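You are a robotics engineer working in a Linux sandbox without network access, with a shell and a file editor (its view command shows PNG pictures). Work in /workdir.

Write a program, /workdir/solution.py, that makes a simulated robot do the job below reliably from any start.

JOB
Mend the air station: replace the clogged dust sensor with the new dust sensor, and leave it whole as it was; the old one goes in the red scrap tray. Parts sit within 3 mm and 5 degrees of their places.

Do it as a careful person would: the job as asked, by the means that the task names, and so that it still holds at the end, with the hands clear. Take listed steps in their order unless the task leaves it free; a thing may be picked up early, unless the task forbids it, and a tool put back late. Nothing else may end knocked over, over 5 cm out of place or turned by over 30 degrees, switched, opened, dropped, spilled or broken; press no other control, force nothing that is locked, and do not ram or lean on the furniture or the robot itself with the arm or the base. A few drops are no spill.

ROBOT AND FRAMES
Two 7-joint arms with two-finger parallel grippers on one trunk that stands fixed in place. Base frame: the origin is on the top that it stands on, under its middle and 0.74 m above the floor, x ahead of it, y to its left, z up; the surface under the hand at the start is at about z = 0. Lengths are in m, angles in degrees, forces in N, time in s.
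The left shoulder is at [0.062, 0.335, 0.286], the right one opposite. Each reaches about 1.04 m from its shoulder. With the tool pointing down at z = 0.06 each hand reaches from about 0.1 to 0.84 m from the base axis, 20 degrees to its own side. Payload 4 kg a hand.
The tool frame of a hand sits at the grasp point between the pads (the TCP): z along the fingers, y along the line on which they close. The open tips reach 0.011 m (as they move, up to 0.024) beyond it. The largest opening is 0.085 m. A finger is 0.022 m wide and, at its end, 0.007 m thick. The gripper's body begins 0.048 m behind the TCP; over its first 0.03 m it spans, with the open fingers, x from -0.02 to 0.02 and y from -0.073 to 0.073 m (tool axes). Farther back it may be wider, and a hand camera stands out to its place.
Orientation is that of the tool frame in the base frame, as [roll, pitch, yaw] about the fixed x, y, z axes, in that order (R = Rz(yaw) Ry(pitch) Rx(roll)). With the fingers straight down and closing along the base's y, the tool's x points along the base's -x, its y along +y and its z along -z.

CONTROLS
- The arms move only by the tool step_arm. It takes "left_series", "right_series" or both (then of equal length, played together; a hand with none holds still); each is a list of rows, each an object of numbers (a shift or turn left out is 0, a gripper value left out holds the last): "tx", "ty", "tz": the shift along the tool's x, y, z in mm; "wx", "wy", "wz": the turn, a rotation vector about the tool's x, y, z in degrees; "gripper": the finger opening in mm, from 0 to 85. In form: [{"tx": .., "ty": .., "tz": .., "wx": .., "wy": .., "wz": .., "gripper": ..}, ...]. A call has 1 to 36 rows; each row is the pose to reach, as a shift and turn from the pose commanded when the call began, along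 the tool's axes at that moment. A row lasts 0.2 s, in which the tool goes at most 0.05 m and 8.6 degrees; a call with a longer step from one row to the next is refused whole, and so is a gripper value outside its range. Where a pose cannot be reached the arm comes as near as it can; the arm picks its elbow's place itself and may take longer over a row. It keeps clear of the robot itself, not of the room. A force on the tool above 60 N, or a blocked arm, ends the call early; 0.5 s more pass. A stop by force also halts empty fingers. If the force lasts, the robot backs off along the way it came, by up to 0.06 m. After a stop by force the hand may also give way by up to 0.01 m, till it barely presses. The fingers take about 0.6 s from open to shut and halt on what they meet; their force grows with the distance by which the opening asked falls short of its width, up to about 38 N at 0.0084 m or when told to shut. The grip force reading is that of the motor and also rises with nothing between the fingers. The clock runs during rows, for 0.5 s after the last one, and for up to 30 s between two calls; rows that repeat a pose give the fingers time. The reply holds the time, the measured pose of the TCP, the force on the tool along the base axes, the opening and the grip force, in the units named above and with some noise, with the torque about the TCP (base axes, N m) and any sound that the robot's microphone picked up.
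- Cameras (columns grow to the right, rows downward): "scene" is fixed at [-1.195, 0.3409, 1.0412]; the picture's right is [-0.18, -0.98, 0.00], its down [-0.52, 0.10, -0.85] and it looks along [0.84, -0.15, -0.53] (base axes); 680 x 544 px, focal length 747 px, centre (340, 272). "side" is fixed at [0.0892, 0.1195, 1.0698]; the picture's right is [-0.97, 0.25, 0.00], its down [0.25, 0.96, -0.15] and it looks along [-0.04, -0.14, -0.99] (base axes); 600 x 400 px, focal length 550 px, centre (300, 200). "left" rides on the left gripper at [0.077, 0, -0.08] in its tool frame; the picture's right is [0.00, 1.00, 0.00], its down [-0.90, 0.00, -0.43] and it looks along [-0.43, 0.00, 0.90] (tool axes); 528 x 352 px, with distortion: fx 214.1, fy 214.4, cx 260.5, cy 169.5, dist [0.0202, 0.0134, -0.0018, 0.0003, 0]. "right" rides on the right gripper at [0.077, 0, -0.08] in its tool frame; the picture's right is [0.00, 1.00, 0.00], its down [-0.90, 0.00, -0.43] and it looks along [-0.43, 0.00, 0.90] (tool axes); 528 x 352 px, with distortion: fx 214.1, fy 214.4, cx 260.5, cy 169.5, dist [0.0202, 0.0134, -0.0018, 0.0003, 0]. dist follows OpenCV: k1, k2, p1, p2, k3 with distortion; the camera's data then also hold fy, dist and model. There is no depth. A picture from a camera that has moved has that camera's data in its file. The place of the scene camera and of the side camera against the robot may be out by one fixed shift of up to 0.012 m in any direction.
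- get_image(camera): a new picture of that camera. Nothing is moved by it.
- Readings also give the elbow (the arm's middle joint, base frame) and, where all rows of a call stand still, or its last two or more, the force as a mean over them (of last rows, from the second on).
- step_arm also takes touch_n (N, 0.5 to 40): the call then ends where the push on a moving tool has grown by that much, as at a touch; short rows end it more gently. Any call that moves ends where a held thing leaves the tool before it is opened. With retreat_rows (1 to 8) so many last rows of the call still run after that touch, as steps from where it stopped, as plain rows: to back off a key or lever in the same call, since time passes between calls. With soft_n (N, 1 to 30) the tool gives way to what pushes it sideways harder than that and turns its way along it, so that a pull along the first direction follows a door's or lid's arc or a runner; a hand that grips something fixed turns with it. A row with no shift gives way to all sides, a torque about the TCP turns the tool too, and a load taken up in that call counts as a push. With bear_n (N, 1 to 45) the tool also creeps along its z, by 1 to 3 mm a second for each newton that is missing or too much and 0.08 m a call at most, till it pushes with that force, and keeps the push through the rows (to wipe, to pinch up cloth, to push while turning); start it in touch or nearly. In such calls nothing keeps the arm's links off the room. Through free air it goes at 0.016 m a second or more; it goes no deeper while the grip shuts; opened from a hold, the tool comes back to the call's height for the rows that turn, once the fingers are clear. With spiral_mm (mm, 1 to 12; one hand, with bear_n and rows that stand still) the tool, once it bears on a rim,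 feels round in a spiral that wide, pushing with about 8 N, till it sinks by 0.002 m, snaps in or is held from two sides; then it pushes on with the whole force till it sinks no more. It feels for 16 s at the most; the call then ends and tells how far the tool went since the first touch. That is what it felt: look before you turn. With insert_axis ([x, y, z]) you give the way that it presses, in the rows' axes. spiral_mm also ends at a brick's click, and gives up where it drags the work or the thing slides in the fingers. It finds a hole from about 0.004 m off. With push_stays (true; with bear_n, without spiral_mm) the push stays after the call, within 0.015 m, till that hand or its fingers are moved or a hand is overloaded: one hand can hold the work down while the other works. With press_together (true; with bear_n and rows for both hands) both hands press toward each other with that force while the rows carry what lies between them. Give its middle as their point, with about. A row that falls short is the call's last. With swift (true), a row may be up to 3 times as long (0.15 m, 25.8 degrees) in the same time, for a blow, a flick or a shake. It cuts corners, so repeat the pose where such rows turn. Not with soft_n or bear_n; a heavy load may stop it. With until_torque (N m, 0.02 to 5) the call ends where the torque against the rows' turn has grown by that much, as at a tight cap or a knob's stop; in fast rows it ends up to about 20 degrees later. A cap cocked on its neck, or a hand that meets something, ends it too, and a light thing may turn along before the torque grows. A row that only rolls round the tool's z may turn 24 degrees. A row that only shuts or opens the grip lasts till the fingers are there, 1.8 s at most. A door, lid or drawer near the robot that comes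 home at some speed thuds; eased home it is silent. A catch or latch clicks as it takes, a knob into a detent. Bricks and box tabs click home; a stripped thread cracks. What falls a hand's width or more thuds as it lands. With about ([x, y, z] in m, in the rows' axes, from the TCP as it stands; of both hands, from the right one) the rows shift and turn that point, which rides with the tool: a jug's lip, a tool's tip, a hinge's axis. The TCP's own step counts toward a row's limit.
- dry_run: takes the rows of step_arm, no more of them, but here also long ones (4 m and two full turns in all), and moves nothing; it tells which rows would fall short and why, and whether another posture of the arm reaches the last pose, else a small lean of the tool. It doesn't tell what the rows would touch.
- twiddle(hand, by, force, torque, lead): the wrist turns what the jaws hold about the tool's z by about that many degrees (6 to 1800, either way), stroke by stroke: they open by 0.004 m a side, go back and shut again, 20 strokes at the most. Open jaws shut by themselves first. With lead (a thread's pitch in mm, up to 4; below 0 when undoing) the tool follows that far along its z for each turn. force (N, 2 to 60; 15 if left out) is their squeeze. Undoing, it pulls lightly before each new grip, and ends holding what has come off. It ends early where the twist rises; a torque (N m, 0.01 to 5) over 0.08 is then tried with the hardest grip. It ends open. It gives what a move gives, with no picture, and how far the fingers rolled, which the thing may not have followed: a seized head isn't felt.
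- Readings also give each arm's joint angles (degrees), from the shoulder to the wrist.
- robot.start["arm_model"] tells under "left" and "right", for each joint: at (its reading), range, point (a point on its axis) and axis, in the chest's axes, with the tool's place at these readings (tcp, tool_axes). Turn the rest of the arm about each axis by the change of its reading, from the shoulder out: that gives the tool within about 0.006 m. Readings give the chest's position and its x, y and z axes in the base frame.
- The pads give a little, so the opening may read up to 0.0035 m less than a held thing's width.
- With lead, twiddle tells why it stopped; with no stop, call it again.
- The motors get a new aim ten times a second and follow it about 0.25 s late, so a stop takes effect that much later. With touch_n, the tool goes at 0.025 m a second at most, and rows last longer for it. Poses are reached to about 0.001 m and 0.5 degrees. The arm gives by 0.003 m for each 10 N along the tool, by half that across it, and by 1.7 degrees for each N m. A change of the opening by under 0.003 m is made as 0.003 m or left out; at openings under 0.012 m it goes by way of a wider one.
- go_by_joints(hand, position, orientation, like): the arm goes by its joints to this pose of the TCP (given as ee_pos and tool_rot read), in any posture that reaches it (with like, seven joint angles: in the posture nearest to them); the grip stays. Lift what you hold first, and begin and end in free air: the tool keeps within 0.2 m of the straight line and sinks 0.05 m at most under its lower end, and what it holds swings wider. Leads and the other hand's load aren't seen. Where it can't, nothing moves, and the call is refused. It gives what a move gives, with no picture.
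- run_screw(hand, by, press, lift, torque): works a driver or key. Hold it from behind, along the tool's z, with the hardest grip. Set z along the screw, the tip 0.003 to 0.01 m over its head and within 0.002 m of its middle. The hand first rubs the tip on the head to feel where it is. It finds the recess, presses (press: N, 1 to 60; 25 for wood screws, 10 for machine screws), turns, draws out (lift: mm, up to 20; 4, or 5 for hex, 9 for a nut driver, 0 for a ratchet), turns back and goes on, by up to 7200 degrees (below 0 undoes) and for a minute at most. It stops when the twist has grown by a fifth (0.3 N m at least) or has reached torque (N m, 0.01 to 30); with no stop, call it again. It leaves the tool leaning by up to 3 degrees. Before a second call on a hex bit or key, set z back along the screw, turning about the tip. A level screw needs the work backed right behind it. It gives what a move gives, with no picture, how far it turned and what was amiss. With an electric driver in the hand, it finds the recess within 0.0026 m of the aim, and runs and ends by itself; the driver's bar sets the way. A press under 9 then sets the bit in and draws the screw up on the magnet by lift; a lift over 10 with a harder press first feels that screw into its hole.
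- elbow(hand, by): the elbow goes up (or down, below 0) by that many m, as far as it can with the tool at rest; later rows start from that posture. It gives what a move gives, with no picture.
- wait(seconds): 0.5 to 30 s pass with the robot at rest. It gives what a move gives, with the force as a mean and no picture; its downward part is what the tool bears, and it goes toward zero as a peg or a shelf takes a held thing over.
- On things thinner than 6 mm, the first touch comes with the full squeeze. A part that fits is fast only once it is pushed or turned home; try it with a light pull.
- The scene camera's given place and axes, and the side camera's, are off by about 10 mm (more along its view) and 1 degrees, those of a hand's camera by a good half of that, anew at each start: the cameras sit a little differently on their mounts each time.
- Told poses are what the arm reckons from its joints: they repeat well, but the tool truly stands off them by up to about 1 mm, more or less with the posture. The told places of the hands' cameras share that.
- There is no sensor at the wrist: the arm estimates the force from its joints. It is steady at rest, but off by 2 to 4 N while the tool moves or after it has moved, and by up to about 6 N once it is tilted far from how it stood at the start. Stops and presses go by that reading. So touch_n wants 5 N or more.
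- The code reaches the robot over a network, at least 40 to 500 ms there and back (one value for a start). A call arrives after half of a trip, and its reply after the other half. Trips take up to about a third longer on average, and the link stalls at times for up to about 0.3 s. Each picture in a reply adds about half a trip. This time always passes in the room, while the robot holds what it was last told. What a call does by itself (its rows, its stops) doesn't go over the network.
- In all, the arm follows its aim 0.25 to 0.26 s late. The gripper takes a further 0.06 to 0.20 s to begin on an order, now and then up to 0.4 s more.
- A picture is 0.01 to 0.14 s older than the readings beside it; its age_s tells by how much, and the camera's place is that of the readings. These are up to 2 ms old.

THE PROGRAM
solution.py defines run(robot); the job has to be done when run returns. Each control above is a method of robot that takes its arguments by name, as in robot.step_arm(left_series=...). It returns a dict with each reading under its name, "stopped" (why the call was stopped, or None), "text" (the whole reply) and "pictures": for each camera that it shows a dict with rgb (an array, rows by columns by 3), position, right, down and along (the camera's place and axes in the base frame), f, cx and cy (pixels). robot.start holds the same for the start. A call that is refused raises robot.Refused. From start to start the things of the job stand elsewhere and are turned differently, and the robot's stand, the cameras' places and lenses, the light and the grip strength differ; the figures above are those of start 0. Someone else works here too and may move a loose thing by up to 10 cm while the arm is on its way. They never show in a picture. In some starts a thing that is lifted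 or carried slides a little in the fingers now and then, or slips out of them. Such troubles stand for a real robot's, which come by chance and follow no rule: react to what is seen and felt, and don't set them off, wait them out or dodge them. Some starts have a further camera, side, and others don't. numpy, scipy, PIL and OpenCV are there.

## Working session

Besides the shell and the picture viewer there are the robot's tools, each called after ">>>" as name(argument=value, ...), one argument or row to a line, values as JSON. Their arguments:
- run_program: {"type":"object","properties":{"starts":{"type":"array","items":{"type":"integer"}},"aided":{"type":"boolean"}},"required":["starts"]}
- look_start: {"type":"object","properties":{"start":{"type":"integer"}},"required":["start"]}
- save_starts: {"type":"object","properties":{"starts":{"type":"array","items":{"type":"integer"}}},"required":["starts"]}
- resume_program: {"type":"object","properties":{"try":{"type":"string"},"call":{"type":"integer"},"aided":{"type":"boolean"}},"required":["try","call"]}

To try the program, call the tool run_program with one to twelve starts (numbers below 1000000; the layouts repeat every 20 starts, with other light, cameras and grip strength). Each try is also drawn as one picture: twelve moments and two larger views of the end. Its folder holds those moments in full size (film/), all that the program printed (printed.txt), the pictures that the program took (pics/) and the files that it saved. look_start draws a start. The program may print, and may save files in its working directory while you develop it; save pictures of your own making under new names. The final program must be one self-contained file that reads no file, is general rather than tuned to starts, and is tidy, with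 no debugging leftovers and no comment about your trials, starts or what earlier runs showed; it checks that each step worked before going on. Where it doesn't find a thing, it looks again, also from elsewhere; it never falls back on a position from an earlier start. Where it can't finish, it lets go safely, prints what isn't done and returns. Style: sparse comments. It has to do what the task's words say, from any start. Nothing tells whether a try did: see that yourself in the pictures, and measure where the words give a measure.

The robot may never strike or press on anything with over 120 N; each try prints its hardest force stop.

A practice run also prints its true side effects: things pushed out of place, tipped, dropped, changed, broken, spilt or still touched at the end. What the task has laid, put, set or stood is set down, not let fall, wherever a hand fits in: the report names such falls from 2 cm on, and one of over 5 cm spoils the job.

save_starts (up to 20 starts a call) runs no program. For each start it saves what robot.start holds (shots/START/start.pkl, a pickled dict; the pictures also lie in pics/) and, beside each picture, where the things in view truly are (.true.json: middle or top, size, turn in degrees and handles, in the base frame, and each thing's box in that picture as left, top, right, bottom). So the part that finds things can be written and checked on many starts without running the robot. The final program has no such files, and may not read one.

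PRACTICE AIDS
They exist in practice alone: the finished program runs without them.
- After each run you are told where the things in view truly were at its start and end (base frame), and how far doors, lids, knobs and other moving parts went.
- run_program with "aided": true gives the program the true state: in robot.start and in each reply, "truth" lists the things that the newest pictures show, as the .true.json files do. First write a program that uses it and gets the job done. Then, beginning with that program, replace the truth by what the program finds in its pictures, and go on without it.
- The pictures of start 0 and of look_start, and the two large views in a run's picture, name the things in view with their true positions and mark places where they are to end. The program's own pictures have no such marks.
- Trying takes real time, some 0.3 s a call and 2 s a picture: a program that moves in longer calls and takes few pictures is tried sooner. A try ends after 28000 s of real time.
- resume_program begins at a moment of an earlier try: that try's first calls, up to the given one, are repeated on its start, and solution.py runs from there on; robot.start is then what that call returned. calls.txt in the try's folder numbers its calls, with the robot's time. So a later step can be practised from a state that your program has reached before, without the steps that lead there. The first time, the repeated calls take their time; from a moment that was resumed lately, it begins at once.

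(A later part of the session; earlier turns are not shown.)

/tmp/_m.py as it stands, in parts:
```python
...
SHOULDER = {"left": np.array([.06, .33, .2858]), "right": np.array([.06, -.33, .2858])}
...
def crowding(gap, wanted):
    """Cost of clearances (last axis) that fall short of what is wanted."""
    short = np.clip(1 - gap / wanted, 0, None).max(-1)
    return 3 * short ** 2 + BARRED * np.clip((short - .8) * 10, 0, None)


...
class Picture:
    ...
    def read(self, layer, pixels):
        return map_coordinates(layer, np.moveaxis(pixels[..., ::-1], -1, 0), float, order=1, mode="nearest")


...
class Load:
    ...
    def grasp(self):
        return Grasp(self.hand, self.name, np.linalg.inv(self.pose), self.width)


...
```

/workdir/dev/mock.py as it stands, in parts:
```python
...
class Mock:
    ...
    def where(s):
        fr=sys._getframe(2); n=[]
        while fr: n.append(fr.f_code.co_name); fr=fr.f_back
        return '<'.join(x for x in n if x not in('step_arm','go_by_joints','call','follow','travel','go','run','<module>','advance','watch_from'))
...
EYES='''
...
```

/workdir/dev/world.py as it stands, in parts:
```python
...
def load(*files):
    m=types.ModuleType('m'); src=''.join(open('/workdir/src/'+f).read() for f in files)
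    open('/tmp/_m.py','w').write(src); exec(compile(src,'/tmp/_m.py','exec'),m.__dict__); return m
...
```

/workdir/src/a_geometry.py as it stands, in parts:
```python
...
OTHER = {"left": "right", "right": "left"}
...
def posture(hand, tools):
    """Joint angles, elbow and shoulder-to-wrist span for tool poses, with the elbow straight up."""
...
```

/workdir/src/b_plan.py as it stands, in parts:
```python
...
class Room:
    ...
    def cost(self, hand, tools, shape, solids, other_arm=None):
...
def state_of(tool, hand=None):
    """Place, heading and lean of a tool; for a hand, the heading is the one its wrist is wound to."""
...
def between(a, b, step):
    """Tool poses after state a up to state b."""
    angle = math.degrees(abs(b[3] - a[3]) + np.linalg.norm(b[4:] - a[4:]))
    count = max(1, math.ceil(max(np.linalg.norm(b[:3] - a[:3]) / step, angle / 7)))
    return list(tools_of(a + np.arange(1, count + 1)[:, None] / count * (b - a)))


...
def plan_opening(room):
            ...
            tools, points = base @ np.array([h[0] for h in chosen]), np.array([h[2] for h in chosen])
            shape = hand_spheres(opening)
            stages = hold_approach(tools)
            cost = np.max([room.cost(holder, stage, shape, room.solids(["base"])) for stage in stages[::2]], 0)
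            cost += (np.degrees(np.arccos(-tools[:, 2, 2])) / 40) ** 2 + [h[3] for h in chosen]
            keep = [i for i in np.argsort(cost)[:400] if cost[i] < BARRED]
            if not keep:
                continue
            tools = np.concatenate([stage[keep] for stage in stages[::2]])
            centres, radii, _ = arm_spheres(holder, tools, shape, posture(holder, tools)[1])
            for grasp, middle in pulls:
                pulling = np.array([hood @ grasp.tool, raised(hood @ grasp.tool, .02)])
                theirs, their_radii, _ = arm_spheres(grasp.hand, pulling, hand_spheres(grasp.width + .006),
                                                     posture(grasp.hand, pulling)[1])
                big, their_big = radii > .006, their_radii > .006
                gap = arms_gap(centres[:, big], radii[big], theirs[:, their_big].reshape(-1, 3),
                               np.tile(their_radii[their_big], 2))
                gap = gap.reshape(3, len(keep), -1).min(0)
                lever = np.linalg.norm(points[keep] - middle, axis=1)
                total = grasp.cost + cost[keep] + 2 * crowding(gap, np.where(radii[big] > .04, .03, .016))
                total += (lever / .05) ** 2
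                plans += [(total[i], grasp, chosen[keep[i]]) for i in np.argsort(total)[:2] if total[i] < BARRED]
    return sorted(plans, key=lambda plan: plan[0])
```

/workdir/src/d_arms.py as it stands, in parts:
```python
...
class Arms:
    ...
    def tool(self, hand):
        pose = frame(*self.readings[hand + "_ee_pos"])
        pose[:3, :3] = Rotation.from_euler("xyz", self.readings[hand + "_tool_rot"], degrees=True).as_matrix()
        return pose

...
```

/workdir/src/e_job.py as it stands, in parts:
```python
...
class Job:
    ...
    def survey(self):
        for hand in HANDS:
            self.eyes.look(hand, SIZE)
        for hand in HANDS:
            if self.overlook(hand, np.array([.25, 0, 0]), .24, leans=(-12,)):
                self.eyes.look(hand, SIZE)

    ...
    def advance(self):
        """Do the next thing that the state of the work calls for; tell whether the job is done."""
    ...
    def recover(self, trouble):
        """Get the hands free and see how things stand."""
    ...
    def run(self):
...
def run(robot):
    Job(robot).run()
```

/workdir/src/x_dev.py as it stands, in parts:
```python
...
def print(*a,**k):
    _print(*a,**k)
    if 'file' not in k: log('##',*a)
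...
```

```bash
cd /workdir; export OMP_NUM_THREADS=1 OPENBLAS_NUM_THREADS=1; cat > /tmp/t4.py <<'E'
import sys; sys.path.insert(0,'/workdir/dev')
from mock import *
np.set_printoptions(precision=2,suppress=True,linewidth=200)
M=load('a_geometry.py','b_plan.py','c_vision.py','c_z_eyes.py','d_arms.py','e_job.py'); exec(EYES,M.__dict__)
R=Mock(M,3); J=M.Job(R); r0=M.route
def spy(room,hand,start,goal,shape,solids,other,lowest):
    w=r0(room,hand,start,goal,shape,solids,other,lowest)
    if w is None:
        a,b=M.state_of(start,hand),M.state_of(goal,hand); print(hand,'from',a,'to',b,'other',J.arms.tool(M.OTHER[hand])[:3,3],M.state_of(J.arms.tool(M.OTHER[hand]))[3:])
        P=np.array(M.between(a,b,.03)); print(room.cost(hand,P,shape,solids,other)); print(room.cost(hand,P,shape,solids)); print(M.posture(hand,P)[0][::3].round())
    return w
M.route=spy
J.survey()
for i in range(2):
    try: J.advance()
    except M.Trouble as e: print(e); J.recover(e)
E
python /tmp/t4.py
```

```text
right from [ 0.43 -0.23  0.25  0.26 -0.   -0.  ] to [ 0.19  0.05  0.11  1.43 -0.07 -0.48] other [ 0.25 -0.02  0.05] [-1.45  0.17  0.02]
[   0.01    0.02    0.03    0.88  735.88 1832.18 2769.22 2707.56 2372.62 1942.99 1217.66  530.48    0.8     0.  ]
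[0.01 0.02 0.03 0.03 0.03 0.02 0.01 0.   0.   0.   0.   0.   0.   0.  ]
[[ 20.  11.  -0. 107.   1.  60.  -0.]
 [ 36.   9.  -0. 118.   7.  48.  -6.]
 [ 55.  11.  -0. 123.  19.  41. -21.]
 [ 74.  18.  -0. 123.  32.  40. -35.]
 [ 88.  29.  -0. 116.  38.  45. -41.]]
right from [ 0.43 -0.23  0.25  0.26 -0.   -0.  ] to [ 0.17  0.05  0.11  1.43 -0.07 -0.48] other [ 0.25 -0.02  0.05] [-1.45  0.17  0.02]
[   0.01    0.02    0.03    1.25  835.22 1912.65 2708.56 2621.47 2348.54 1986.18 1137.79  161.49    0.15    0.03]
[0.01 0.02 0.03 0.04 0.03 0.03 0.01 0.   0.   0.   0.   0.   0.   0.03]
[[ 20.  11.  -0. 107.   1.  60.  -0.]
 [ 36.   8.  -0. 118.   7.  48.  -7.]
 [ 56.  10.  -0. 124.  19.  41. -22.]
 [ 75.  18.  -0. 123.  31.  41. -37.]
 [ 90.  29.  -0. 117.  38.  45. -42.]]
no free way for the holding hand
left from [-0.    0.09  0.18 -0.96 -0.    0.  ] to [ 0.35 -0.08  0.1  -1.45 -0.08  0.66] other [ 0.25 -0.02  0.05] [1.69 0.   0.  ]
[   0.1     0.06    0.03    1.36  952.98 1861.18 2002.13 2480.07 2497.62 1793.88 1154.09  258.53    0.17    0.31]
[0.1  0.06 0.03 0.   0.   0.   0.   0.   0.   0.   0.   0.   0.   0.31]
[[ 96.   4.  -0. 131.  -4.  45. -36.]
 [ 71.  12.  -0. 126. -15.  45.   3.]
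 [ 56.  24.  -0. 115. -22.  52.  28.]
 [ 46.  37.  -0.  98. -24.  64.  43.]
 [ 40.  51.  -0.  76. -26.  80.  51.]]
left from [-0.    0.09  0.18 -0.96 -0.    0.  ] to [ 0.33 -0.1   0.1  -1.71  0.09  0.66] other [ 0.25 -0.02  0.05] [1.69 0.   0.  ]
[   0.09    0.05    0.01    0.76  787.46 1910.42 2589.81 2757.34 2545.04 1519.79 1396.01  444.33    0.24    0.05]
[0.09 0.05 0.01 0.   0.   0.   0.   0.   0.   0.   0.   0.   0.   0.05]
[[ 96.   5.  -0. 130.  -4.  45. -35.]
 [ 74.  14.  -0. 123. -13.  48.   3.]
 [ 60.  27.  -0. 110. -18.  57.  29.]
 [ 51.  40.  -0.  92. -19.  70.  45.]
 [ 46.  55.  -0.  67. -21.  87.  56.]]
no free way for the holding hand
```

```bash
cd /workdir; python - <<'E'
p='src/b_plan.py'; s=open(p).read()
s=s.replace('''            tools = np.concatenate([stage[keep] for stage in stages[::2]])
''','''            homeward = stages[0][keep].copy()
            homeward[:, :2, 3] += .3 * (SHOULDER[holder][:2] + [.3, 0] - homeward[:, :2, 3])
            tools = np.concatenate([stage[keep] for stage in stages[::2]] + [homeward])
''')
s=s.replace('''                gap = gap.reshape(3, len(keep), -1).min(0)
                lever = np.linalg.norm(points[keep] - middle, axis=1)
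                total = grasp.cost + cost[keep] + 2 * crowding(gap, np.where(radii[big] > .04, .03, .016))
                total += (lever / .05) ** 2
''','''                tight = crowding(gap, np.where(radii[big] > .04, .03, .016)).reshape(4, -1)
                lever = np.linalg.norm(points[keep] - middle, axis=1)
                total = grasp.cost + cost[keep] + 2 * tight[:3].max(0) + np.minimum(tight[3], 4) + (lever / .05) ** 2
''')
open(p,'w').write(s)
E
export OMP_NUM_THREADS=1 OPENBLAS_NUM_THREADS=1
(python dev/mock.py 0 1 2 3 4 5 6 7 8 9 > /tmp/m1.txt 2>&1 &  python dev/mock.py 10 11 12 13 14 15 16 17 18 19 > /tmp/m2.txt 2>&1; wait); cat /tmp/m1.txt /tmp/m2.txt | grep -v mended | cut -c1-150
```

```text
0 cpu 16 t 323 calls 190 pics 50 env [0.033 0.091 0.093] top 0.071  [] ('new', 'hover<put')
1 cpu 13 t 267 calls 167 pics 42 env [0.044 0.131 0.102] top 0.061  [] 
2 cpu 18 t 274 calls 165 pics 42 env [0.029 0.073 0.063] top 0.061  [] 
Trouble: no free way for the holding hand.
3 cpu 28 t 284 calls 172 pics 48 env [0.068 0.165 0.113] top 0.061  [] 
4 cpu 10 t 255 calls 152 pics 42 env [0.053 0.179 0.157] top 0.061  [] 
5 cpu 12 t 298 calls 182 pics 45 env [0.05  0.086 0.013] top 0.061  [('right', 'overlook<survey', [0.52, -0.09, 0.25])] 
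6 cpu 9 t 265 calls 162 pics 42 env [0.053 0.153 0.154] top 0.061  [] 
Trouble: no free way for the left hand.
Trouble: no free way for the left hand.
Trouble: no free way for the left hand.
7 cpu 123 t 318 calls 196 pics 48 env [0.054 0.119 0.1  ] top 0.061  [] 
8 cpu 12 t 253 calls 154 pics 42 env [0.036 0.128 0.191] top 0.061  [] 
9 cpu 12 t 272 calls 169 pics 42 env [0.014 0.097 0.052] top 0.061  [('right', 'feel<reach<transfer', [0.38, 0.06, 0.04])] 
10 cpu 28 t 304 calls 187 pics 45 env [0.039 0.098 0.106] top 0.061  [] 
11 cpu 14 t 257 calls 156 pics 42 env [0.046 0.099 0.205] top 0.061  [] 
12 cpu 12 t 250 calls 157 pics 42 env [0.021 0.143 0.151] top 0.061  [] 
13 cpu 15 t 250 calls 158 pics 42 env [0.016 0.113 0.151] top 0.061  [('left', 'reach<transfer', [0.36, 0.05, 0.11])] 
14 cpu 13 t 261 calls 160 pics 42 env [0.057 0.205 0.138] top 0.061  [] 
15 cpu 9 t 277 calls 176 pics 42 env [0.032 0.174 0.151] top 0.092  [] ('hood', 'hover<put')
16 cpu 10 t 263 calls 159 pics 42 env [0.004 0.121 0.107] top 0.061  [('left', 'feel<reach<transfer', [0.41, 0.05, 0.04])] 
17 cpu 14 t 329 calls 198 pics 45 env [0.037 0.114 0.125] top 0.061  [] 
18 cpu 21 t 333 calls 197 pics 50 env [0.044 0.134 0.148] top 0.061  [] 
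19 cpu 13 t 246 calls 152 pics 42 env [0.024 0.14  0.151] top 0.061  [] 
```

```bash
cd /workdir; export OMP_NUM_THREADS=1 OPENBLAS_NUM_THREADS=1; cat > /tmp/t4.py <<'E'
import sys; sys.path.insert(0,'/workdir/dev')
from mock import *
np.set_printoptions(precision=2,suppress=True,linewidth=200)
M=load('a_geometry.py','b_plan.py','c_vision.py','c_z_eyes.py','d_arms.py','e_job.py'); exec(EYES,M.__dict__)
R=Mock(M,int(sys.argv[1])); J=M.Job(R); r0=M.route; n=0
def spy(room,hand,start,goal,shape,solids,other,lowest):
    global n
    t=time.time(); w=r0(room,hand,start,goal,shape,solids,other,lowest)
    if w is None:
        n+=1
        a,b=M.state_of(start,hand),M.state_of(goal,hand); print(R.where(),hand,'from',a,'to',b,'other',M.state_of(J.arms.tool(M.OTHER[hand])),'%.1fs'%(time.time()-t))
        P=np.array(M.between(a,b,.03)); 
        if n<3: print(room.cost(hand,P,shape,solids,other).round()); print(room.cost(hand,P,shape,solids).round())
        t=time.time(); room.cost(hand,np.tile(P,(10,1,1)),shape,solids,other); print('ms/pose',(time.time()-t)/len(P)*100,len(shape))
        if n>4: sys.exit()
    return w
M.route=spy
J.run()
E
python /tmp/t4.py 7; python /tmp/t4.py 3
```

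```text
make_room<open_station right from [ 0.19  0.06  0.11  3.07  0.49 -0.03] to [ 0.06 -0.04  0.18  1.57  0.    0.  ] other [ 0.27  0.11  0.05  0.72 -0.11  0.13] 0.9s
[  0. 379.   2.   0.   0.   0.   0.   0.   0.   0.   0.   0.   0.   0.   0.   0.   0.]
[  0. 379.   2.   0.   0.   0.   0.   0.   0.   0.   0.   0.   0.   0.   0.   0.   0.]
ms/pose 0.10884369120878332 68
make_room<open_station right from [ 0.19  0.06  0.11  3.07  0.49 -0.03] to [ 0.06 -0.08  0.18  1.57  0.    0.  ] other [ 0.27  0.11  0.05  0.72 -0.11  0.13] 1.0s
[  0. 418.   2.   1.   0.   0.   0.   0.   0.   0.   0.   0.   0.   0.   0.   0.   0.]
[  0. 418.   2.   1.   0.   0.   0.   0.   0.   0.   0.   0.   0.   0.   0.   0.   0.]
ms/pose 0.13592102948357077 68
make_room<open_station right from [ 0.19  0.06  0.11  3.07  0.49 -0.03] to [0.06 0.   0.25 2.44 0.   0.  ] other [ 0.27  0.11  0.05  0.72 -0.11  0.13] 0.7s
ms/pose 0.17652273178100586 68
make_room<open_station right from [ 0.19  0.06  0.11  3.07  0.49 -0.03] to [0.06 0.   0.25 1.57 0.   0.  ] other [ 0.27  0.11  0.05  0.72 -0.11  0.13] 1.0s
ms/pose 0.1793076010311351 68
make_room<open_station right from [ 0.19  0.06  0.11  3.07  0.49 -0.03] to [ 0.12 -0.09  0.18  2.18  0.    0.  ] other [ 0.27  0.11  0.05  0.72 -0.11  0.13] 1.1s
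ms/pose 0.13486941655476886 68
open_station left from [-0.07  0.11  0.18 -2.97 -0.   -0.  ] to [ 0.35 -0.08  0.1  -1.45 -0.08  0.66] other [ 0.25 -0.02  0.05  1.69 -0.   -0.  ] 1.6s
[   0.  168.  249.  980.  325.    0.    1.  553. 1382. 2034. 2374. 2593. 1984. 1875. 1190.  262.    0.    0.]
[  0. 168. 249. 980. 325.   0.   0.   0.   0.   0.   0.   0.   0.   0.   0.   0.   0.   0.]
ms/pose 0.10168287489149305 68
open_station left from [-0.07  0.11  0.18 -2.97 -0.   -0.  ] to [ 0.33 -0.1   0.1  -1.71  0.09  0.66] other [ 0.25 -0.02  0.05  1.69 -0.   -0.  ] 1.5s
[   0.  634.  549. 1429.    2.    2. 1187. 2212. 2920. 2889. 2436. 1637. 1298.  486.    0.    0.]
[   0.  634.  549. 1429.    2.    0.    0.    0.    0.    0.    0.    0.    0.    0.    0.    0.]
ms/pose 0.14900565147399902 68
Trouble: no free way for the holding hand.
The air station is mended.
```

```bash
cd /workdir && ls && wc -l src/*.py && cat build.sh
```

```text
build.sh
dev
pics
runs
shots
solution.py
src
start0
  223 src/a_geometry.py
  350 src/b_plan.py
  248 src/c_vision.py
  343 src/c_z_eyes.py
  198 src/d_arms.py
  436 src/e_job.py
   61 src/x_dev.py
 1859 total
#!/bin/sh
cd /workdir/src; cat a_geometry.py b_plan.py c_vision.py c_z_eyes.py d_arms.py e_job.py x_dev.py "$@" > ../solution.py; python -m py_compile ../solution.py && rm -rf ../__pycache__
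```

```bash
cd /workdir && cat src/a_geometry.py src/b_plan.py
```

```text
"""Mend the air station: swap the clogged dust sensor for the new one and close it up again."""
import contextlib
import functools
import itertools
import math

import cv2
import numpy as np
from scipy.ndimage import distance_transform_edt, map_coordinates
from scipy.spatial.transform import Rotation

HANDS = ("left", "right")
OTHER = {"left": "right", "right": "left"}
LABEL = {"base": "station", "hood": "hood", "bar": "clamp bar", "old": "clogged sensor",
         "new": "new sensor", "tray": "scrap tray"}

# Every thing's frame is at the middle of its box, x along its length.
SIZE = {"base": np.array([.132, .080, .012]), "hood": np.array([.101, .057, .040]),
        "bar": np.array([.082, .016, .010]), "old": np.array([.044, .034, .022]),
        "new": np.array([.044, .034, .022]), "tray": np.array([.090, .072, .022])}
SEAT = {"hood": .026, "bar": .036, "old": .020, "new": .020}
TIP_HEIGHT = {"hood": .016, "bar": .0016, "old": .009, "new": .009}
POST_X, POST_TOP, TRAY_FLOOR = .033, .048, .004
OVER_TABLE, OVER_STATION = .043, .061

SHOULDER = {"left": np.array([.06, .33, .2858]), "right": np.array([.06, -.33, .2858])}
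JOINT_SIGN = {"left": np.array([-1, 1, 1, 1, 1, 1, 1]), "right": np.array([1, 1, -1, 1, -1, 1, -1])}
UPPER_ARM, FOREARM, WRIST = .4208, .3143, .3095
BARRED = 100.


# ---------------------------------------------------------------- geometry

def frame(x=0., y=0., z=0., yaw=0.):
    c, s = math.cos(math.radians(yaw)), math.sin(math.radians(yaw))
    return np.array([[c, -s, 0, x], [s, c, 0, y], [0, 0, 1, z], [0, 0, 0, 1.]])


def pointing_down(heading, lean=0.):
    """Fingers down, the camera toward the heading and the wrist leaning that way."""
    c, s = math.cos(math.radians(lean)), math.sin(math.radians(lean))
    return frame(yaw=heading) @ np.array([[c, 0, -s, 0], [0, -1, 0, 0], [-s, 0, -c, 0], [0, 0, 0, 1.]])


def motion(vector):
    """The transform of a shift and a rotation vector."""
    pose = np.eye(4)
    pose[:3, :3] = cv2.Rodrigues(np.array(vector[3:], float))[0]
    pose[:3, 3] = vector[:3]
    return pose


def offset(a, b):
    """Shift and rotation vector that lead from a to b, in a's axes."""
    step = np.linalg.inv(a) @ b
    return np.r_[step[:3, 3], Rotation.from_matrix(step[:3, :3]).as_rotvec()]


def place(pose, points):
    return points @ np.swapaxes(pose[..., :3, :3], -1, -2) + pose[..., None, :3, 3]


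def raised(pose, height):
    return frame(z=height) @ pose


def yaw_of(pose):
    return math.degrees(math.atan2(pose[1, 0], pose[0, 0]))


def tilt_of(pose):
    return math.degrees(math.acos(np.clip(pose[2, 2], -1, 1)))


def wrap(angle, period=360.):
    return (angle + period / 2) % period - period / 2


def apart(a, b):
    return float(np.linalg.norm(a[:2, 3] - b[:2, 3]))


def half_height(name, pose):
    return float(np.abs(pose[2, :3]) @ SIZE[name]) / 2


def tipped(axis, angle):
    return motion(np.r_[0, 0, 0, math.radians(angle) * np.eye(3)[axis]])


def levelled(pose):
    """The turn, within a thing, to axes whose z is the one of its own that points most nearly up."""
    k = np.abs(pose[2, :3]).argmax()
    z, x = np.sign(pose[2, k]) * np.eye(3)[k], np.eye(3)[2 if k == 0 else 0]
    turn = np.eye(4)
    turn[:3, :3] = np.array([x, np.cross(z, x), z]).T
    return turn


def quarter_turns(name, pose):
    """How many quarter turns a thing lies from the way up that the job needs."""
    turns = round(tilt_of(levelled(pose)) / 90)
    return {"old": 0, "bar": turns % 2}.get(name, turns)


def box_distance(points, pose, size):
    out = np.abs((points - pose[:3, 3]) @ pose[:3, :3]) - np.asarray(size) / 2
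    return np.linalg.norm(np.maximum(out, 0), axis=-1) + np.minimum(out.max(-1), 0)


def solids_of(name, pose):
    """The boxes that a thing is made of."""
    if name == "base":
        parts = [((0, 0, 0), SIZE[name]), ((0, 0, .0075), (.094, .050, .003)), ((0, 0, .012), (.052, .042, .006))]
        parts += [((s * POST_X, 0, .024), (.006, .006, .036)) for s in (-1, 1)]
    elif name == "tray":
        parts = [((s * .0425, 0, 0), (.005, .072, .022)) for s in (-1, 1)]
        parts += [((0, s * .0335, 0), (.090, .005, .022)) for s in (-1, 1)]
    else:
        parts = [((0, 0, 0), SIZE[name])]
    return [(pose @ frame(*centre), np.array(size)) for centre, size in parts]


# ---------------------------------------------------------------- the robot's shape

def tip_depth(opening):
    """How far the finger tips reach beyond the TCP."""
    return math.sqrt(.057 ** 2 - (opening / 2 - .0052) ** 2) - .0321


def lowest_tip(tool, opening):
    tips = [(x, y, tip_depth(opening)) for x in (-.011, .011) for y in (-opening / 2 - .007, opening / 2 + .007)]
    return place(tool, np.array(tips))[..., 2].min(-1)


def backed(tool, distance):
    """The tool drawn back by distance, as steeply as its pads' plane allows."""
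    across = tool[..., :3, 1]
    way = np.array([0, 0, 1]) - across[..., 2:] * across
    tool = tool.copy()
    tool[..., :3, 3] += distance * way / np.linalg.norm(way, axis=-1, keepdims=True)
    return tool


def hand_spheres(opening):
    """Rows of x, y, z, radius and the clearance wanted, in the tool frame."""
    tip, half = 1000 * tip_depth(opening), 500 * opening
    rows = []
    for s in (-1, 1):
        rows += [(x, s * (half + y), tip - z, 0, 4) for z in (0, 9, 19, 30) for x in (-11, 11) for y in (0, 7)]
        rows += [(0, s * (half + 3.5), tip - 3.5, 3.5, 4)]
        rows += [(x, s * (half + r), tip - z, r, 4) for x in (-4.5, 4.5) for z, r in ((10, 5), (20, 6.5), (32, 6.5))]
        rows += [(0, s * (half + 9), tip - 42, 11, 4), (0, s * (half + 14), tip - 55, 16, 6)]
        rows += [(0, s * (42 + .35 * half), z, 19, 10) for z in (-62, -85)]
        rows += [(0, s * 20, -69, 22, 8), (0, s * 20, -92, 24, 10), (55, s * 20, -155, 32, 15)]
    rows += [(-40, 0, -103, 24, 12), (83, 0, -100, 22, 15), (52, 0, -108, 20, 12)]
    rows += [(0, 0, z, 42, 15) for z in (-120, -155)] + [(0, 0, z, 48, 25) for z in (-200, -255, -310)]
    return np.array(rows) / 1000


def load_spheres(name, in_hand):
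    """Points over the underside and the top rim of a held thing."""
    size = SIZE[name]
    grid = [np.linspace(-s / 2, s / 2, math.ceil(s / .022) + 1) for s in size]
    points = place(in_hand, np.array(list(itertools.product(*grid))))
    return np.c_[points, np.zeros(len(points)), np.full(len(points), .012)]


def posture(hand, tools):
    """Joint angles, elbow and shoulder-to-wrist span for tool poses, with the elbow straight up."""
    span = tools[:, :3, 3] - WRIST * tools[:, :3, 2] - SHOULDER[hand]
    reach = np.linalg.norm(span, axis=1)
    swing = np.arctan2(span[:, 1], span[:, 0])
    bend = np.arccos(np.clip((reach ** 2 - UPPER_ARM ** 2 - FOREARM ** 2) / (2 * UPPER_ARM * FOREARM), -1, 1))
    lean = np.arccos(span[:, 2] / reach) - np.arctan2(FOREARM * np.sin(bend), UPPER_ARM + FOREARM * np.cos(bend))

    def link(angle):
        return np.stack([np.sin(angle) * np.cos(swing), np.sin(angle) * np.sin(swing), np.cos(angle)], 1)

    across = np.stack([-np.sin(swing), np.cos(swing), 0 * swing], 1)
    axes = np.stack([link(lean + bend + np.pi / 2), across, link(lean + bend)], 1)
    m = axes @ (tools[:, :3, :3] * [-1, -1, 1])
    side = np.where(m[:, 0, 2] < -.05 * np.abs(m[:, 1, 2]), -1, 1)
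    joints = np.stack([swing, lean, 0 * swing, bend, np.arctan2(side * m[:, 1, 2], side * m[:, 0, 2]),
                       side * np.arccos(np.clip(m[:, 2, 2], -1, 1)),
                       np.arctan2(side * m[:, 2, 1], -side * m[:, 2, 0])], 1)
    return np.degrees(joints) * JOINT_SIGN[hand], SHOULDER[hand] + UPPER_ARM * link(lean), reach


def arm_spheres(hand, tools, shape, elbows):
    """Centres, radii and wanted clearances of the hand's shape and the arm's links, for each tool pose."""
    wrists = (tools[:, :3, 3] - WRIST * tools[:, :3, 2])[:, None]
    elbows = elbows[:, None]
    share = np.linspace(.2, 1, 5)[:, None]
    links = [wrists + share * (elbows - wrists), elbows + share[:4] * (SHOULDER[hand] - elbows)]
    centres = np.concatenate([place(tools, shape[:, :3])] + links, 1)
    return centres, np.r_[shape[:, 3], np.full(9, .055)], np.r_[shape[:, 4], np.full(9, .03)]


def trunk_distance(hand, points):
    """Distance to the mast and to the other arm's column."""
    def column(centre, radius, height):
        out = np.linalg.norm(points[..., :2] - centre[:2], axis=-1) - radius
        over = points[..., 2] - height
        return np.hypot(np.maximum(out, 0), np.maximum(over, 0)) + np.minimum(np.maximum(out, over), 0)

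    foot, along = np.array([0, 0, .115]), np.array([-.26, 0, .966])
    run = np.maximum((points - foot) @ along, 0)[..., None]
    pole = np.linalg.norm(points - foot - run * along, axis=-1) - .024
    plate = box_distance(points, frame(-.025, 0, .1025), (.19, .058, .027))
    return np.minimum.reduce([pole, plate, column(np.zeros(2), .053, .045), column(np.zeros(2), .045, .09),
                              column(SHOULDER[OTHER[hand]], .055, .34)])


def crowding(gap, wanted):
    """Cost of clearances (last axis) that fall short of what is wanted."""
    short = np.clip(1 - gap / wanted, 0, None).max(-1)
    return 3 * short ** 2 + BARRED * np.clip((short - .8) * 10, 0, None)


def overshoot(value, easy, limit):
    part = np.clip((value - easy) / (limit - easy), 0, None)
    return 2 * part ** 2 + BARRED * np.clip((part - 1) * 10, 0, None)


# ---------------------------------------------------------------- planning

class Room:
    """What is known to stand where, and what a pose of an arm costs among it."""
    CELL, ORIGIN, CELLS = .005, np.array([-.15, -.5]), (180, 200)
    CLUTTER_HEIGHT = .1
    BEARINGS = np.array([(math.cos(a), math.sin(a)) for a in np.radians(np.arange(0, 360, 15))])

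    def __init__(self, free_points):
        self.pose = {}
        self.free_points = np.array(free_points)[:, :2]
        self.bare = np.zeros(self.CELLS, bool)
        self.covered = np.zeros(self.CELLS, bool)
        self.to_bulky = np.ones(self.CELLS)
        self.to_unknown = np.zeros(self.CELLS)
        self.visited = [(.25, 0.)]

    def cell_points(self):
        cells = np.stack(np.indices(self.CELLS), -1) * self.CELL + self.ORIGIN
        return np.dstack([cells, np.zeros(self.CELLS)])

    def note_table(self, bare, covered):
        self.bare |= bare
        self.covered |= covered
        for name, pose in self.pose.items():
            self.covered &= box_distance(self.cell_points(), pose, SIZE[name] + [0, 0, .1]) > .012
        disc = cv2.getStructuringElement(cv2.MORPH_ELLIPSE, (7, 7))
        bulky = cv2.morphologyEx((self.covered & ~self.bare).astype(np.uint8), cv2.MORPH_OPEN, disc)
        self.to_bulky = distance_transform_edt(bulky == 0) * self.CELL
        self.to_unknown = distance_transform_edt(self.bare) * self.CELL

    def lookup(self, grid, points):
        index = np.rint((points[..., :2] - self.ORIGIN) / self.CELL).astype(int)
        return grid[np.clip(index[..., 0], 0, self.CELLS[0] - 1), np.clip(index[..., 1], 0, self.CELLS[1] - 1)]

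    def solids(self, without=()):
        return [s for name, pose in self.pose.items() if name not in without for s in solids_of(name, pose)]

    def bounds(self):
        """How far open air reaches in each bearing: round the shoulders, the work and where the arms stood."""
        groups = ((np.array(list(SHOULDER.values())), .075), (np.array(self.visited + [(-.1, 0)]), .16),
                  (self.free_points, .04))
        return np.max([(points[:, :2] @ self.BEARINGS.T).max(0) + margin for points, margin in groups], 0)

    def cost(self, hand, tools, shape, solids, other_arm=None):
        tools = np.asarray(tools)
        joints, elbows, reach = posture(hand, tools)
        cost = overshoot(-reach, -.29, -.254) + overshoot(reach, .68, .725)
        cost += overshoot(-joints[:, 1], -14, 30)
        for joint, easy, limit in ((1, 100, 120), (4, 60, 130), (5, 100, 113), (6, 95, 155)):
            cost += overshoot(np.abs(joints[:, joint]), easy, limit)
        ok = np.flatnonzero(cost < 5 * BARRED)
        if not len(ok):
            return cost
        centres, radii, wanted = arm_spheres(hand, tools[ok], shape, elbows[ok])
        gap = trunk_distance(hand, centres) - radii
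        own = np.linalg.norm(centres[:, :len(shape), :2] - SHOULDER[hand][:2], axis=-1) - .055 - shape[:, 3]
        extra = crowding(gap, np.maximum(wanted, .012)) + crowding(gap[:, -6:], .11) + crowding(own, .02)
        height = centres[..., 2] - radii
        gap = np.where(radii > .007, height, height * wanted / .0012)
        low = height < .09
        for pose, size in solids:
            gap[low] = np.minimum(gap[low], box_distance(centres[low], pose, size) - (radii + 0 * gap)[low])
        extra += crowding(gap, wanted)
        clutter = np.maximum(self.lookup(self.to_bulky, centres) - radii, height - self.CLUTTER_HEIGHT)
        extra += np.minimum(5 * np.clip(1 - clutter / .025, 0, None).max(1) ** 2, 30)
        beyond = ((centres[..., :2] @ self.BEARINGS.T - self.bounds()).max(-1) + radii).max(1)
        extra += np.minimum((np.clip(beyond, 0, None) / .018) ** 2, 30 + 100 * beyond.clip(0))
        if other_arm is not None:
            extra += crowding(arms_gap(centres, radii, *other_arm), .03)
        cost[ok] += extra
        return cost


def arms_gap(centres, radii, other_centres, other_radii):
    """Clearance of each of an arm's spheres from the nearest sphere of the other arm."""
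    flat = centres.reshape(-1, 3)
    squares = (flat ** 2).sum(1)[:, None] + (other_centres ** 2).sum(1) - 2 * flat @ other_centres.T
    return (np.sqrt(np.maximum(squares, 0)) - other_radii).min(1).reshape(centres.shape[:-1]) - radii


def state_of(tool, hand=None):
    """Place, heading and lean of a tool; for a hand, the heading is the one its wrist is wound to."""
    axis = np.cross([0, 0, -1], tool[:3, 2])
    lean = axis / max(np.linalg.norm(axis), 1e-9) * math.acos(np.clip(-tool[2, 2], -1, 1))
    heading = yaw_of(motion(np.r_[0, 0, 0, -lean]) @ tool)
    if hand:
        out = tool[:3, 3] - WRIST * tool[:3, 2] - SHOULDER[hand]
        swing = math.degrees(math.atan2(out[1], out[0]))
        heading = swing + wrap(heading - swing)
    return np.r_[tool[:3, 3], math.radians(heading), lean[:2]]


def tools_of(states):
    zero = np.zeros(len(states))
    turn = Rotation.from_rotvec(np.c_[states[:, 4:], zero]) * Rotation.from_rotvec(np.c_[zero, zero, states[:, 3]])
    tools = np.tile(np.eye(4), (len(states), 1, 1))
    tools[:, :3, :3] = turn.as_matrix() * [1, -1, -1]
    tools[:, :3, 3] = states[:, :3]
    return tools


def between(a, b, step):
    """Tool poses after state a up to state b."""
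    angle = math.degrees(abs(b[3] - a[3]) + np.linalg.norm(b[4:] - a[4:]))
    count = max(1, math.ceil(max(np.linalg.norm(b[:3] - a[:3]) / step, angle / 7)))
    return list(tools_of(a + np.arange(1, count + 1)[:, None] / count * (b - a)))


def line(start, goal, step):
    a, b = state_of(start), state_of(goal)
    b[3] = a[3] + wrap(b[3] - a[3], 2 * math.pi)
    return between(a, b, step)


def route(room, hand, start, goal, shape, solids, other_arm, lowest):
    """Rows for the cheapest way found from start to goal, or None."""
    def legs(states):
        return [between(p, q, .02) for p, q in zip(states, states[1:]) if np.abs(q - p).max() > 1e-6]

    def worst(*states):
        return room.cost(hand, sum(legs(states), [start]), shape, solids, other_arm).max()

    def length(*states):
        return sum(np.linalg.norm((q - p) * [5, 5, 8, .2, .3, .3]) for p, q in zip(states, states[1:]))

    def up_to(state, height):
        return np.r_[state[:2], max(state[2], height), state[3:]]

    a, b = state_of(start, hand), state_of(goal, hand)
    ends = room.cost(hand, [start, goal], shape, solids, other_arm).max()
    ways = [[a, up_to(a, lowest + rise), up_to(b, lowest + rise), b] for rise in (0, .015, .03, .05, .08, .12)]
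    scored = [(max(worst(*way), ends) + length(*way), way) for way in ways]
    first, last = up_to(a, lowest), up_to(b, lowest)
    if min(score for score, _ in scored) > ends + length(*ways[0]) + 1.5:
        dice = np.random.default_rng(0)
        vias = first + dice.uniform(-.1, 1.1, (900, 6)) * (last - first)
        vias += dice.normal(size=(900, 6)) * [.1, .1, .06, .5, .2, .2] * dice.uniform(.2, 1.3, (900, 1))
        vias[:, 2] = lowest + np.abs(vias[:, 2] - lowest)
        cost = room.cost(hand, tools_of(vias), shape, solids, other_arm)
        rank = np.maximum(cost, ends) + [length(first, via, last) for via in vias]
        vias = [vias[i] for i in np.argsort(rank)[:160] if cost[i] < ends + 10]
        halves = []
        for via in vias:
            if ends + length(a, first, via, last, b) > min(score for score, _ in scored) - .5:
                continue
            halves.append((worst(a, first, via), worst(via, last, b), via))
            way = [a, first, via, last, b]
            scored.append((max(ends, *halves[-1][:2]) + length(*way), way))
        if min(score for score, _ in scored) > ends + 15:
            pairs = [(max(p[0], q[1]) + length(first, p[2], q[2], last), p[2], q[2]) for p in halves for q in halves
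                     if max(p[0], q[1]) < ends + 10]
            for score, p, q in sorted(pairs, key=lambda pair: pair[0])[:200]:
                scored.append((max(score, worst(p, q) + length(first, p, q, last)), [a, first, p, q, last, b]))
    score, way = min(scored, key=lambda entry: entry[0])
    if score > max(BARRED, ends + 10):
        return None
    return [pose for leg in legs(way) for pose in leg + leg[-1:]] or [goal]


class Grasp:
    """A hand, its pose in the thing's frame, and the width between the pads."""

    def __init__(self, hand, name, tool, width, cost=0.):
        self.hand, self.name, self.tool, self.width, self.cost = hand, name, tool, width, cost
        self.approach = min(width + .016, .085)
        self.release = width + .010


def top_grasp(size, tip_height, heading, lean, along=0.):
    """The tool's pose in the frame of a level box, with the lowest corner of the tips at tip_height."""
    width = size[1 if heading % 180 == 0 else 0]
    tool = pointing_down(heading, lean)
    pad = place(tool, np.array([[0, 0, tip_depth(width) - .007]]))[0]
    return frame(along - pad[0], -pad[1], tip_height - size[2] / 2 - lowest_tip(tool, width)) @ tool, width


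def view_poses(tool, target):
    """Poses turned like tool from which the hand's camera looks down on target, with their costs."""
    heading = np.r_[tool[:2, 0] / np.linalg.norm(tool[:2, 0]), 0]
    camera = place(tool, np.array([[.077, 0, -.08]]))[0]
    lean = math.degrees(math.asin(-tool[2, 0]))
    poses, costs = [], []
    for rise, slant in itertools.product((.05, .07, .10, .14), (4, 11, 18, 25)):
        drop = camera[2] + rise - target[2]
        wanted = target + heading * drop * math.tan(math.radians(lean + slant))
        poses.append(frame(*(wanted - camera)[:2], rise) @ tool)
        costs.append(12 * (rise - .05) + ((slant - 9) / 14) ** 2)
    return np.array(poses), np.array(costs)


def station_cost(room, hand, name, tools, poses, opening, looking=True):
    """What it costs to come down to these tool poses, with a look at the thing's poses from above."""
    shape, solids = hand_spheres(opening), room.solids(without=[name])
    tools = np.array(tools)
    cost = np.max([room.cost(hand, backed(tools, z), shape, solids) for z in (0, .02, .05)], 0)
    for i in np.flatnonzero(cost < BARRED) if looking else ():
        views, effort = view_poses(tools[i], poses[i][:3, 3])
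        cost[i] += .5 * (room.cost(hand, views, shape, solids) + effort).min()
    return cost


def grasps(room, name, crosswise):
    """The ways to take a thing from above, however it lies, cheapest first."""
    pose = room.pose[name]
    turn = levelled(pose)
    size = np.abs(turn[:3, :3].T) @ SIZE[name]
    tip_height = max(TIP_HEIGHT[name], size[2] / 2 - .01)
    leans, shifts = range(-24, 25, 8) if name == "bar" else range(-32, 33, 8), [(0, 0)]
    if tilt_of(pose) > 3:
        leans, shifts = range(-50, 51, 10), [(0, 0), (0, .005)] + [(s * .022, .002) for s in (-1, 1) if size[0] > .07]
    options = []
    for heading, lean, (along, higher) in itertools.product(range(0, 360, 90 if crosswise else 180), leans, shifts):
        tool, width = top_grasp(size, tip_height + higher, heading, lean, along * (heading % 180 == 0))
        tool = pose @ turn @ tool
        sunk = max(.0016 - lowest_tip(tool, width), .0016 - lowest_tip(tool, width + .016), 0)
        slant, roll = 180 - tilt_of(tool), math.degrees(math.asin(tool[2, 1]))
        if width < .06 and slant < 55 and sunk < size[2] / 2:
            cost = (slant / 14) ** 2 + (roll / 14) ** 2 + (along / .02) ** 2 + (higher + sunk) / .005
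            options.append((np.linalg.inv(pose) @ backed(tool, sunk), width, cost))
    found = [Grasp(hand, name, *option) for hand in HANDS for option in options]
    for grasp in found:
        grasp.cost += station_cost(room, grasp.hand, name, [pose @ grasp.tool], [pose], grasp.approach)[0]
    return sorted((g for g in found if g.cost < BARRED), key=lambda g: g.cost)


def best_goal(room, grasp, goals):
    """The cheapest of the goal poses for a thing in this grasp, as (cost, goal)."""
    goals = np.array(goals)
    cost = station_cost(room, grasp.hand, grasp.name, goals @ grasp.tool, goals, grasp.release)
    cost += [np.linalg.norm(offset(room.pose[grasp.name], goal)[3:]) / 5 for goal in goals]
    return cost.min(), goals[cost.argmin()]


def ways_down(grasp, pose):
    """Attitudes in which to let a thing go on the table, with costs: on a face, or on an edge from which it tips there."""
    name, ways = grasp.name, []
    for k, sense in itertools.product(range(3), (-1, 1)):
        level = np.eye(4)
        level[:3, :3] = Rotation.align_vectors([[0, 0, 1]], [sense * pose[:3, k]])[0].as_matrix() @ pose[:3, :3]
        axis = np.cross((level @ grasp.tool)[:3, 2], [0, 0, -1]) + 1e-9
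        axis = np.r_[0, 0, 0, axis / np.linalg.norm(axis)]
        for short in (0, 14, 28, 42) if quarter_turns(name, level) < quarter_turns(name, pose) else (0,):
            lie, further = (motion(axis * math.radians(angle)) @ level for angle in (short, short + 14 * (short > 0)))
            slant = 180 - tilt_of(lie @ grasp.tool)
            height = max(half_height(name, lie), .0015 - lowest_tip(lie @ grasp.tool, grasp.approach))
            if np.abs(further[2, :3] / SIZE[name]).argmax() == k and slant < 58 and height < half_height(name, lie) + .01:
                cost = 25 * quarter_turns(name, level) + short / 12 + max(slant - 30, 0) / 4
                ways.append((cost + np.linalg.norm(offset(pose, level)[3:]), raised(lie, height)))
    return sorted(ways, key=lambda way: way[0])


def parking_spots(room, name, lie):
    """Poses on bare table for a thing, roomiest and nearest to the station first, with their costs."""
    grid = np.array(list(itertools.product(np.arange(.10, .52, .02), np.arange(-.30, .31, .02), (0, -40, 40, 90, -90))))
    grid = grid[room.lookup(room.to_unknown, grid) > .015]
    spots = np.array([frame(x, y, 0, yaw) for x, y, yaw in grid]).reshape(-1, 4, 4) @ lie
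    points = place(spots, load_spheres(name, np.eye(4))[:, :3])
    cost = crowding(room.lookup(room.to_unknown, points), .03) + crowding(trunk_distance("left", points), .09)
    for other, pose in room.pose.items():
        if other != name:
            cost += crowding(box_distance(points, pose, SIZE[other]), .075 if "hood" in (name, other) else .05)
    cost += 5 * np.linalg.norm(grid[:, :2] - room.pose["base"][:2, 3], axis=1) + np.abs(grid[:, 2]) / 200
    order = [i for i in np.argsort(cost)[:400] if cost[i] < BARRED]
    return spots[order], cost[order]


def best_spot(room, grasp):
    """The cheapest place on the table for a thing in this grasp, as (cost, pose)."""
    best = (np.inf, None)
    for effort, lie in ways_down(grasp, room.pose[grasp.name])[:3]:
        spots, cost = parking_spots(room, grasp.name, lie) if effort < best[0] else ((), ())
        if len(spots):
            where = room, grasp.hand, grasp.name
            cost = cost + effort + 2 * station_cost(*where, spots @ grasp.tool, spots, grasp.approach, False)
            few = np.argsort(cost)[:12]
            cost = cost[few] + station_cost(*where, spots[few] @ grasp.tool, spots[few], grasp.approach)
            best = min(best, (cost.min(), spots[few[cost.argmin()]]), key=lambda option: option[0])
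    return best


def hold_approach(tools):
    """Stages of the holding hand: coming in along its fingers, just over the ledge, and on it."""
    return [raised(tools, .006) @ frame(z=-back) for back in (.075, .03, .015, 0)] + [tools]


def hold_downs():
    """Ways to press on the base plate's ledge, in its frame, as (tool, opening, point pressed on, cost)."""
    options, leans = [], (18, 28, 38, 48)
    for end, x, lean, side in itertools.product((-1, 1), (.042, .052), leans, (-1, 1)):
        tool = pointing_down(90 - 90 * end * side, side * lean)
        edge = place(tool, np.array([[side * .011, 0, tip_depth(.068)]]))[0]
        options.append((frame(*(np.array([end * x, 0, .006]) - edge)) @ tool, .068, np.array([end * x, 0]), 0.))
    ledge = np.array([(x * sx, y * sy, .006) for x, y in ((.061, .035), (.0595, .0335), (.058, .032), (.0595, .018), (.045, .0345))
                      for sx in (-1, 1) for sy in (-1, 1)])
    inside = (SIZE["base"][:2] / 2 - np.abs(ledge[:, :2])).min(1)
    shape = hand_spheres(0)
    tips = np.array([(x, y, tip_depth(0)) for x in (-.011, .011) for y in (-.007, .007)])
    for bearing, lean, roll in itertools.product(range(0, 360, 15), leans, (0, 90, 180, 270)):
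        tool = pointing_down(bearing, lean) @ frame(yaw=roll)
        turned = place(tool, tips)
        for corner in turned[turned[:, 2] < turned[:, 2].min() + 1e-4]:
            tools = np.array([frame(*(point - corner)) @ tool for point in ledge])
            centres = place(np.array(hold_approach(tools)[1:]), shape[:, :3])
            gap = (box_distance(centres, frame(z=SEAT["hood"]), SIZE["hood"]) - shape[:, 3]).min((0, 2))
            options += [(tools[i], 0., ledge[i, :2], .5 + ((.009 - min(gap[i], inside[i])) / .004) ** 2)
                        for i in np.flatnonzero(gap > .004)]
    return options


def plan_opening(room):
    """Pairs of a grasp on the hood and a hold on the base by the other hand, cheapest first."""
    base, hood = room.pose["base"], room.pose["hood"]
    holds, plans = hold_downs(), []
    for holder in HANDS:
        pulls = []
        for heading, lean, along in itertools.product((0, 180), range(-30, 31, 10), (0, -.012, .012, -.024, .024)):
            tool, width = top_grasp(SIZE["hood"], TIP_HEIGHT["hood"], heading, lean, along)
            grasp = Grasp(OTHER[holder], "hood", tool, width, (lean / 22) ** 2 + (along / .022) ** 2)
            grasp.cost += station_cost(room, grasp.hand, "hood", [hood @ tool], [hood], grasp.approach, False)[0]
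            if grasp.cost < BARRED:
                pulls.append((grasp, (np.linalg.inv(base) @ hood @ frame(along))[:2, 3]))
        for opening in {h[1] for h in holds}:
            chosen = [h for h in holds if h[1] == opening]
            tools, points = base @ np.array([h[0] for h in chosen]), np.array([h[2] for h in chosen])
            shape = hand_spheres(opening)
            stages = hold_approach(tools)
            cost = np.max([room.cost(holder, stage, shape, room.solids(["base"])) for stage in stages[::2]], 0)
            cost += (np.degrees(np.arccos(-tools[:, 2, 2])) / 40) ** 2 + [h[3] for h in chosen]
            keep = [i for i in np.argsort(cost)[:400] if cost[i] < BARRED]
            if not keep:
                continue
            homeward = stages[0][keep].copy()
            homeward[:, :2, 3] += .3 * (SHOULDER[holder][:2] + [.3, 0] - homeward[:, :2, 3])
            tools = np.concatenate([stage[keep] for stage in stages[::2]] + [homeward])
            centres, radii, _ = arm_spheres(holder, tools, shape, posture(holder, tools)[1])
            for grasp, middle in pulls:
                pulling = np.array([hood @ grasp.tool, raised(hood @ grasp.tool, .02)])
                theirs, their_radii, _ = arm_spheres(grasp.hand, pulling, hand_spheres(grasp.width + .006),
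                                                     posture(grasp.hand, pulling)[1])
                big, their_big = radii > .006, their_radii > .006
                gap = arms_gap(centres[:, big], radii[big], theirs[:, their_big].reshape(-1, 3),
                               np.tile(their_radii[their_big], 2))
                tight = crowding(gap, np.where(radii[big] > .04, .03, .016)).reshape(4, -1)
                lever = np.linalg.norm(points[keep] - middle, axis=1)
                total = grasp.cost + cost[keep] + 2 * tight[:3].max(0) + np.minimum(tight[3], 4) + (lever / .05) ** 2
                plans += [(total[i], grasp, chosen[keep[i]]) for i in np.argsort(total)[:2] if total[i] < BARRED]
    return sorted(plans, key=lambda plan: plan[0])
```

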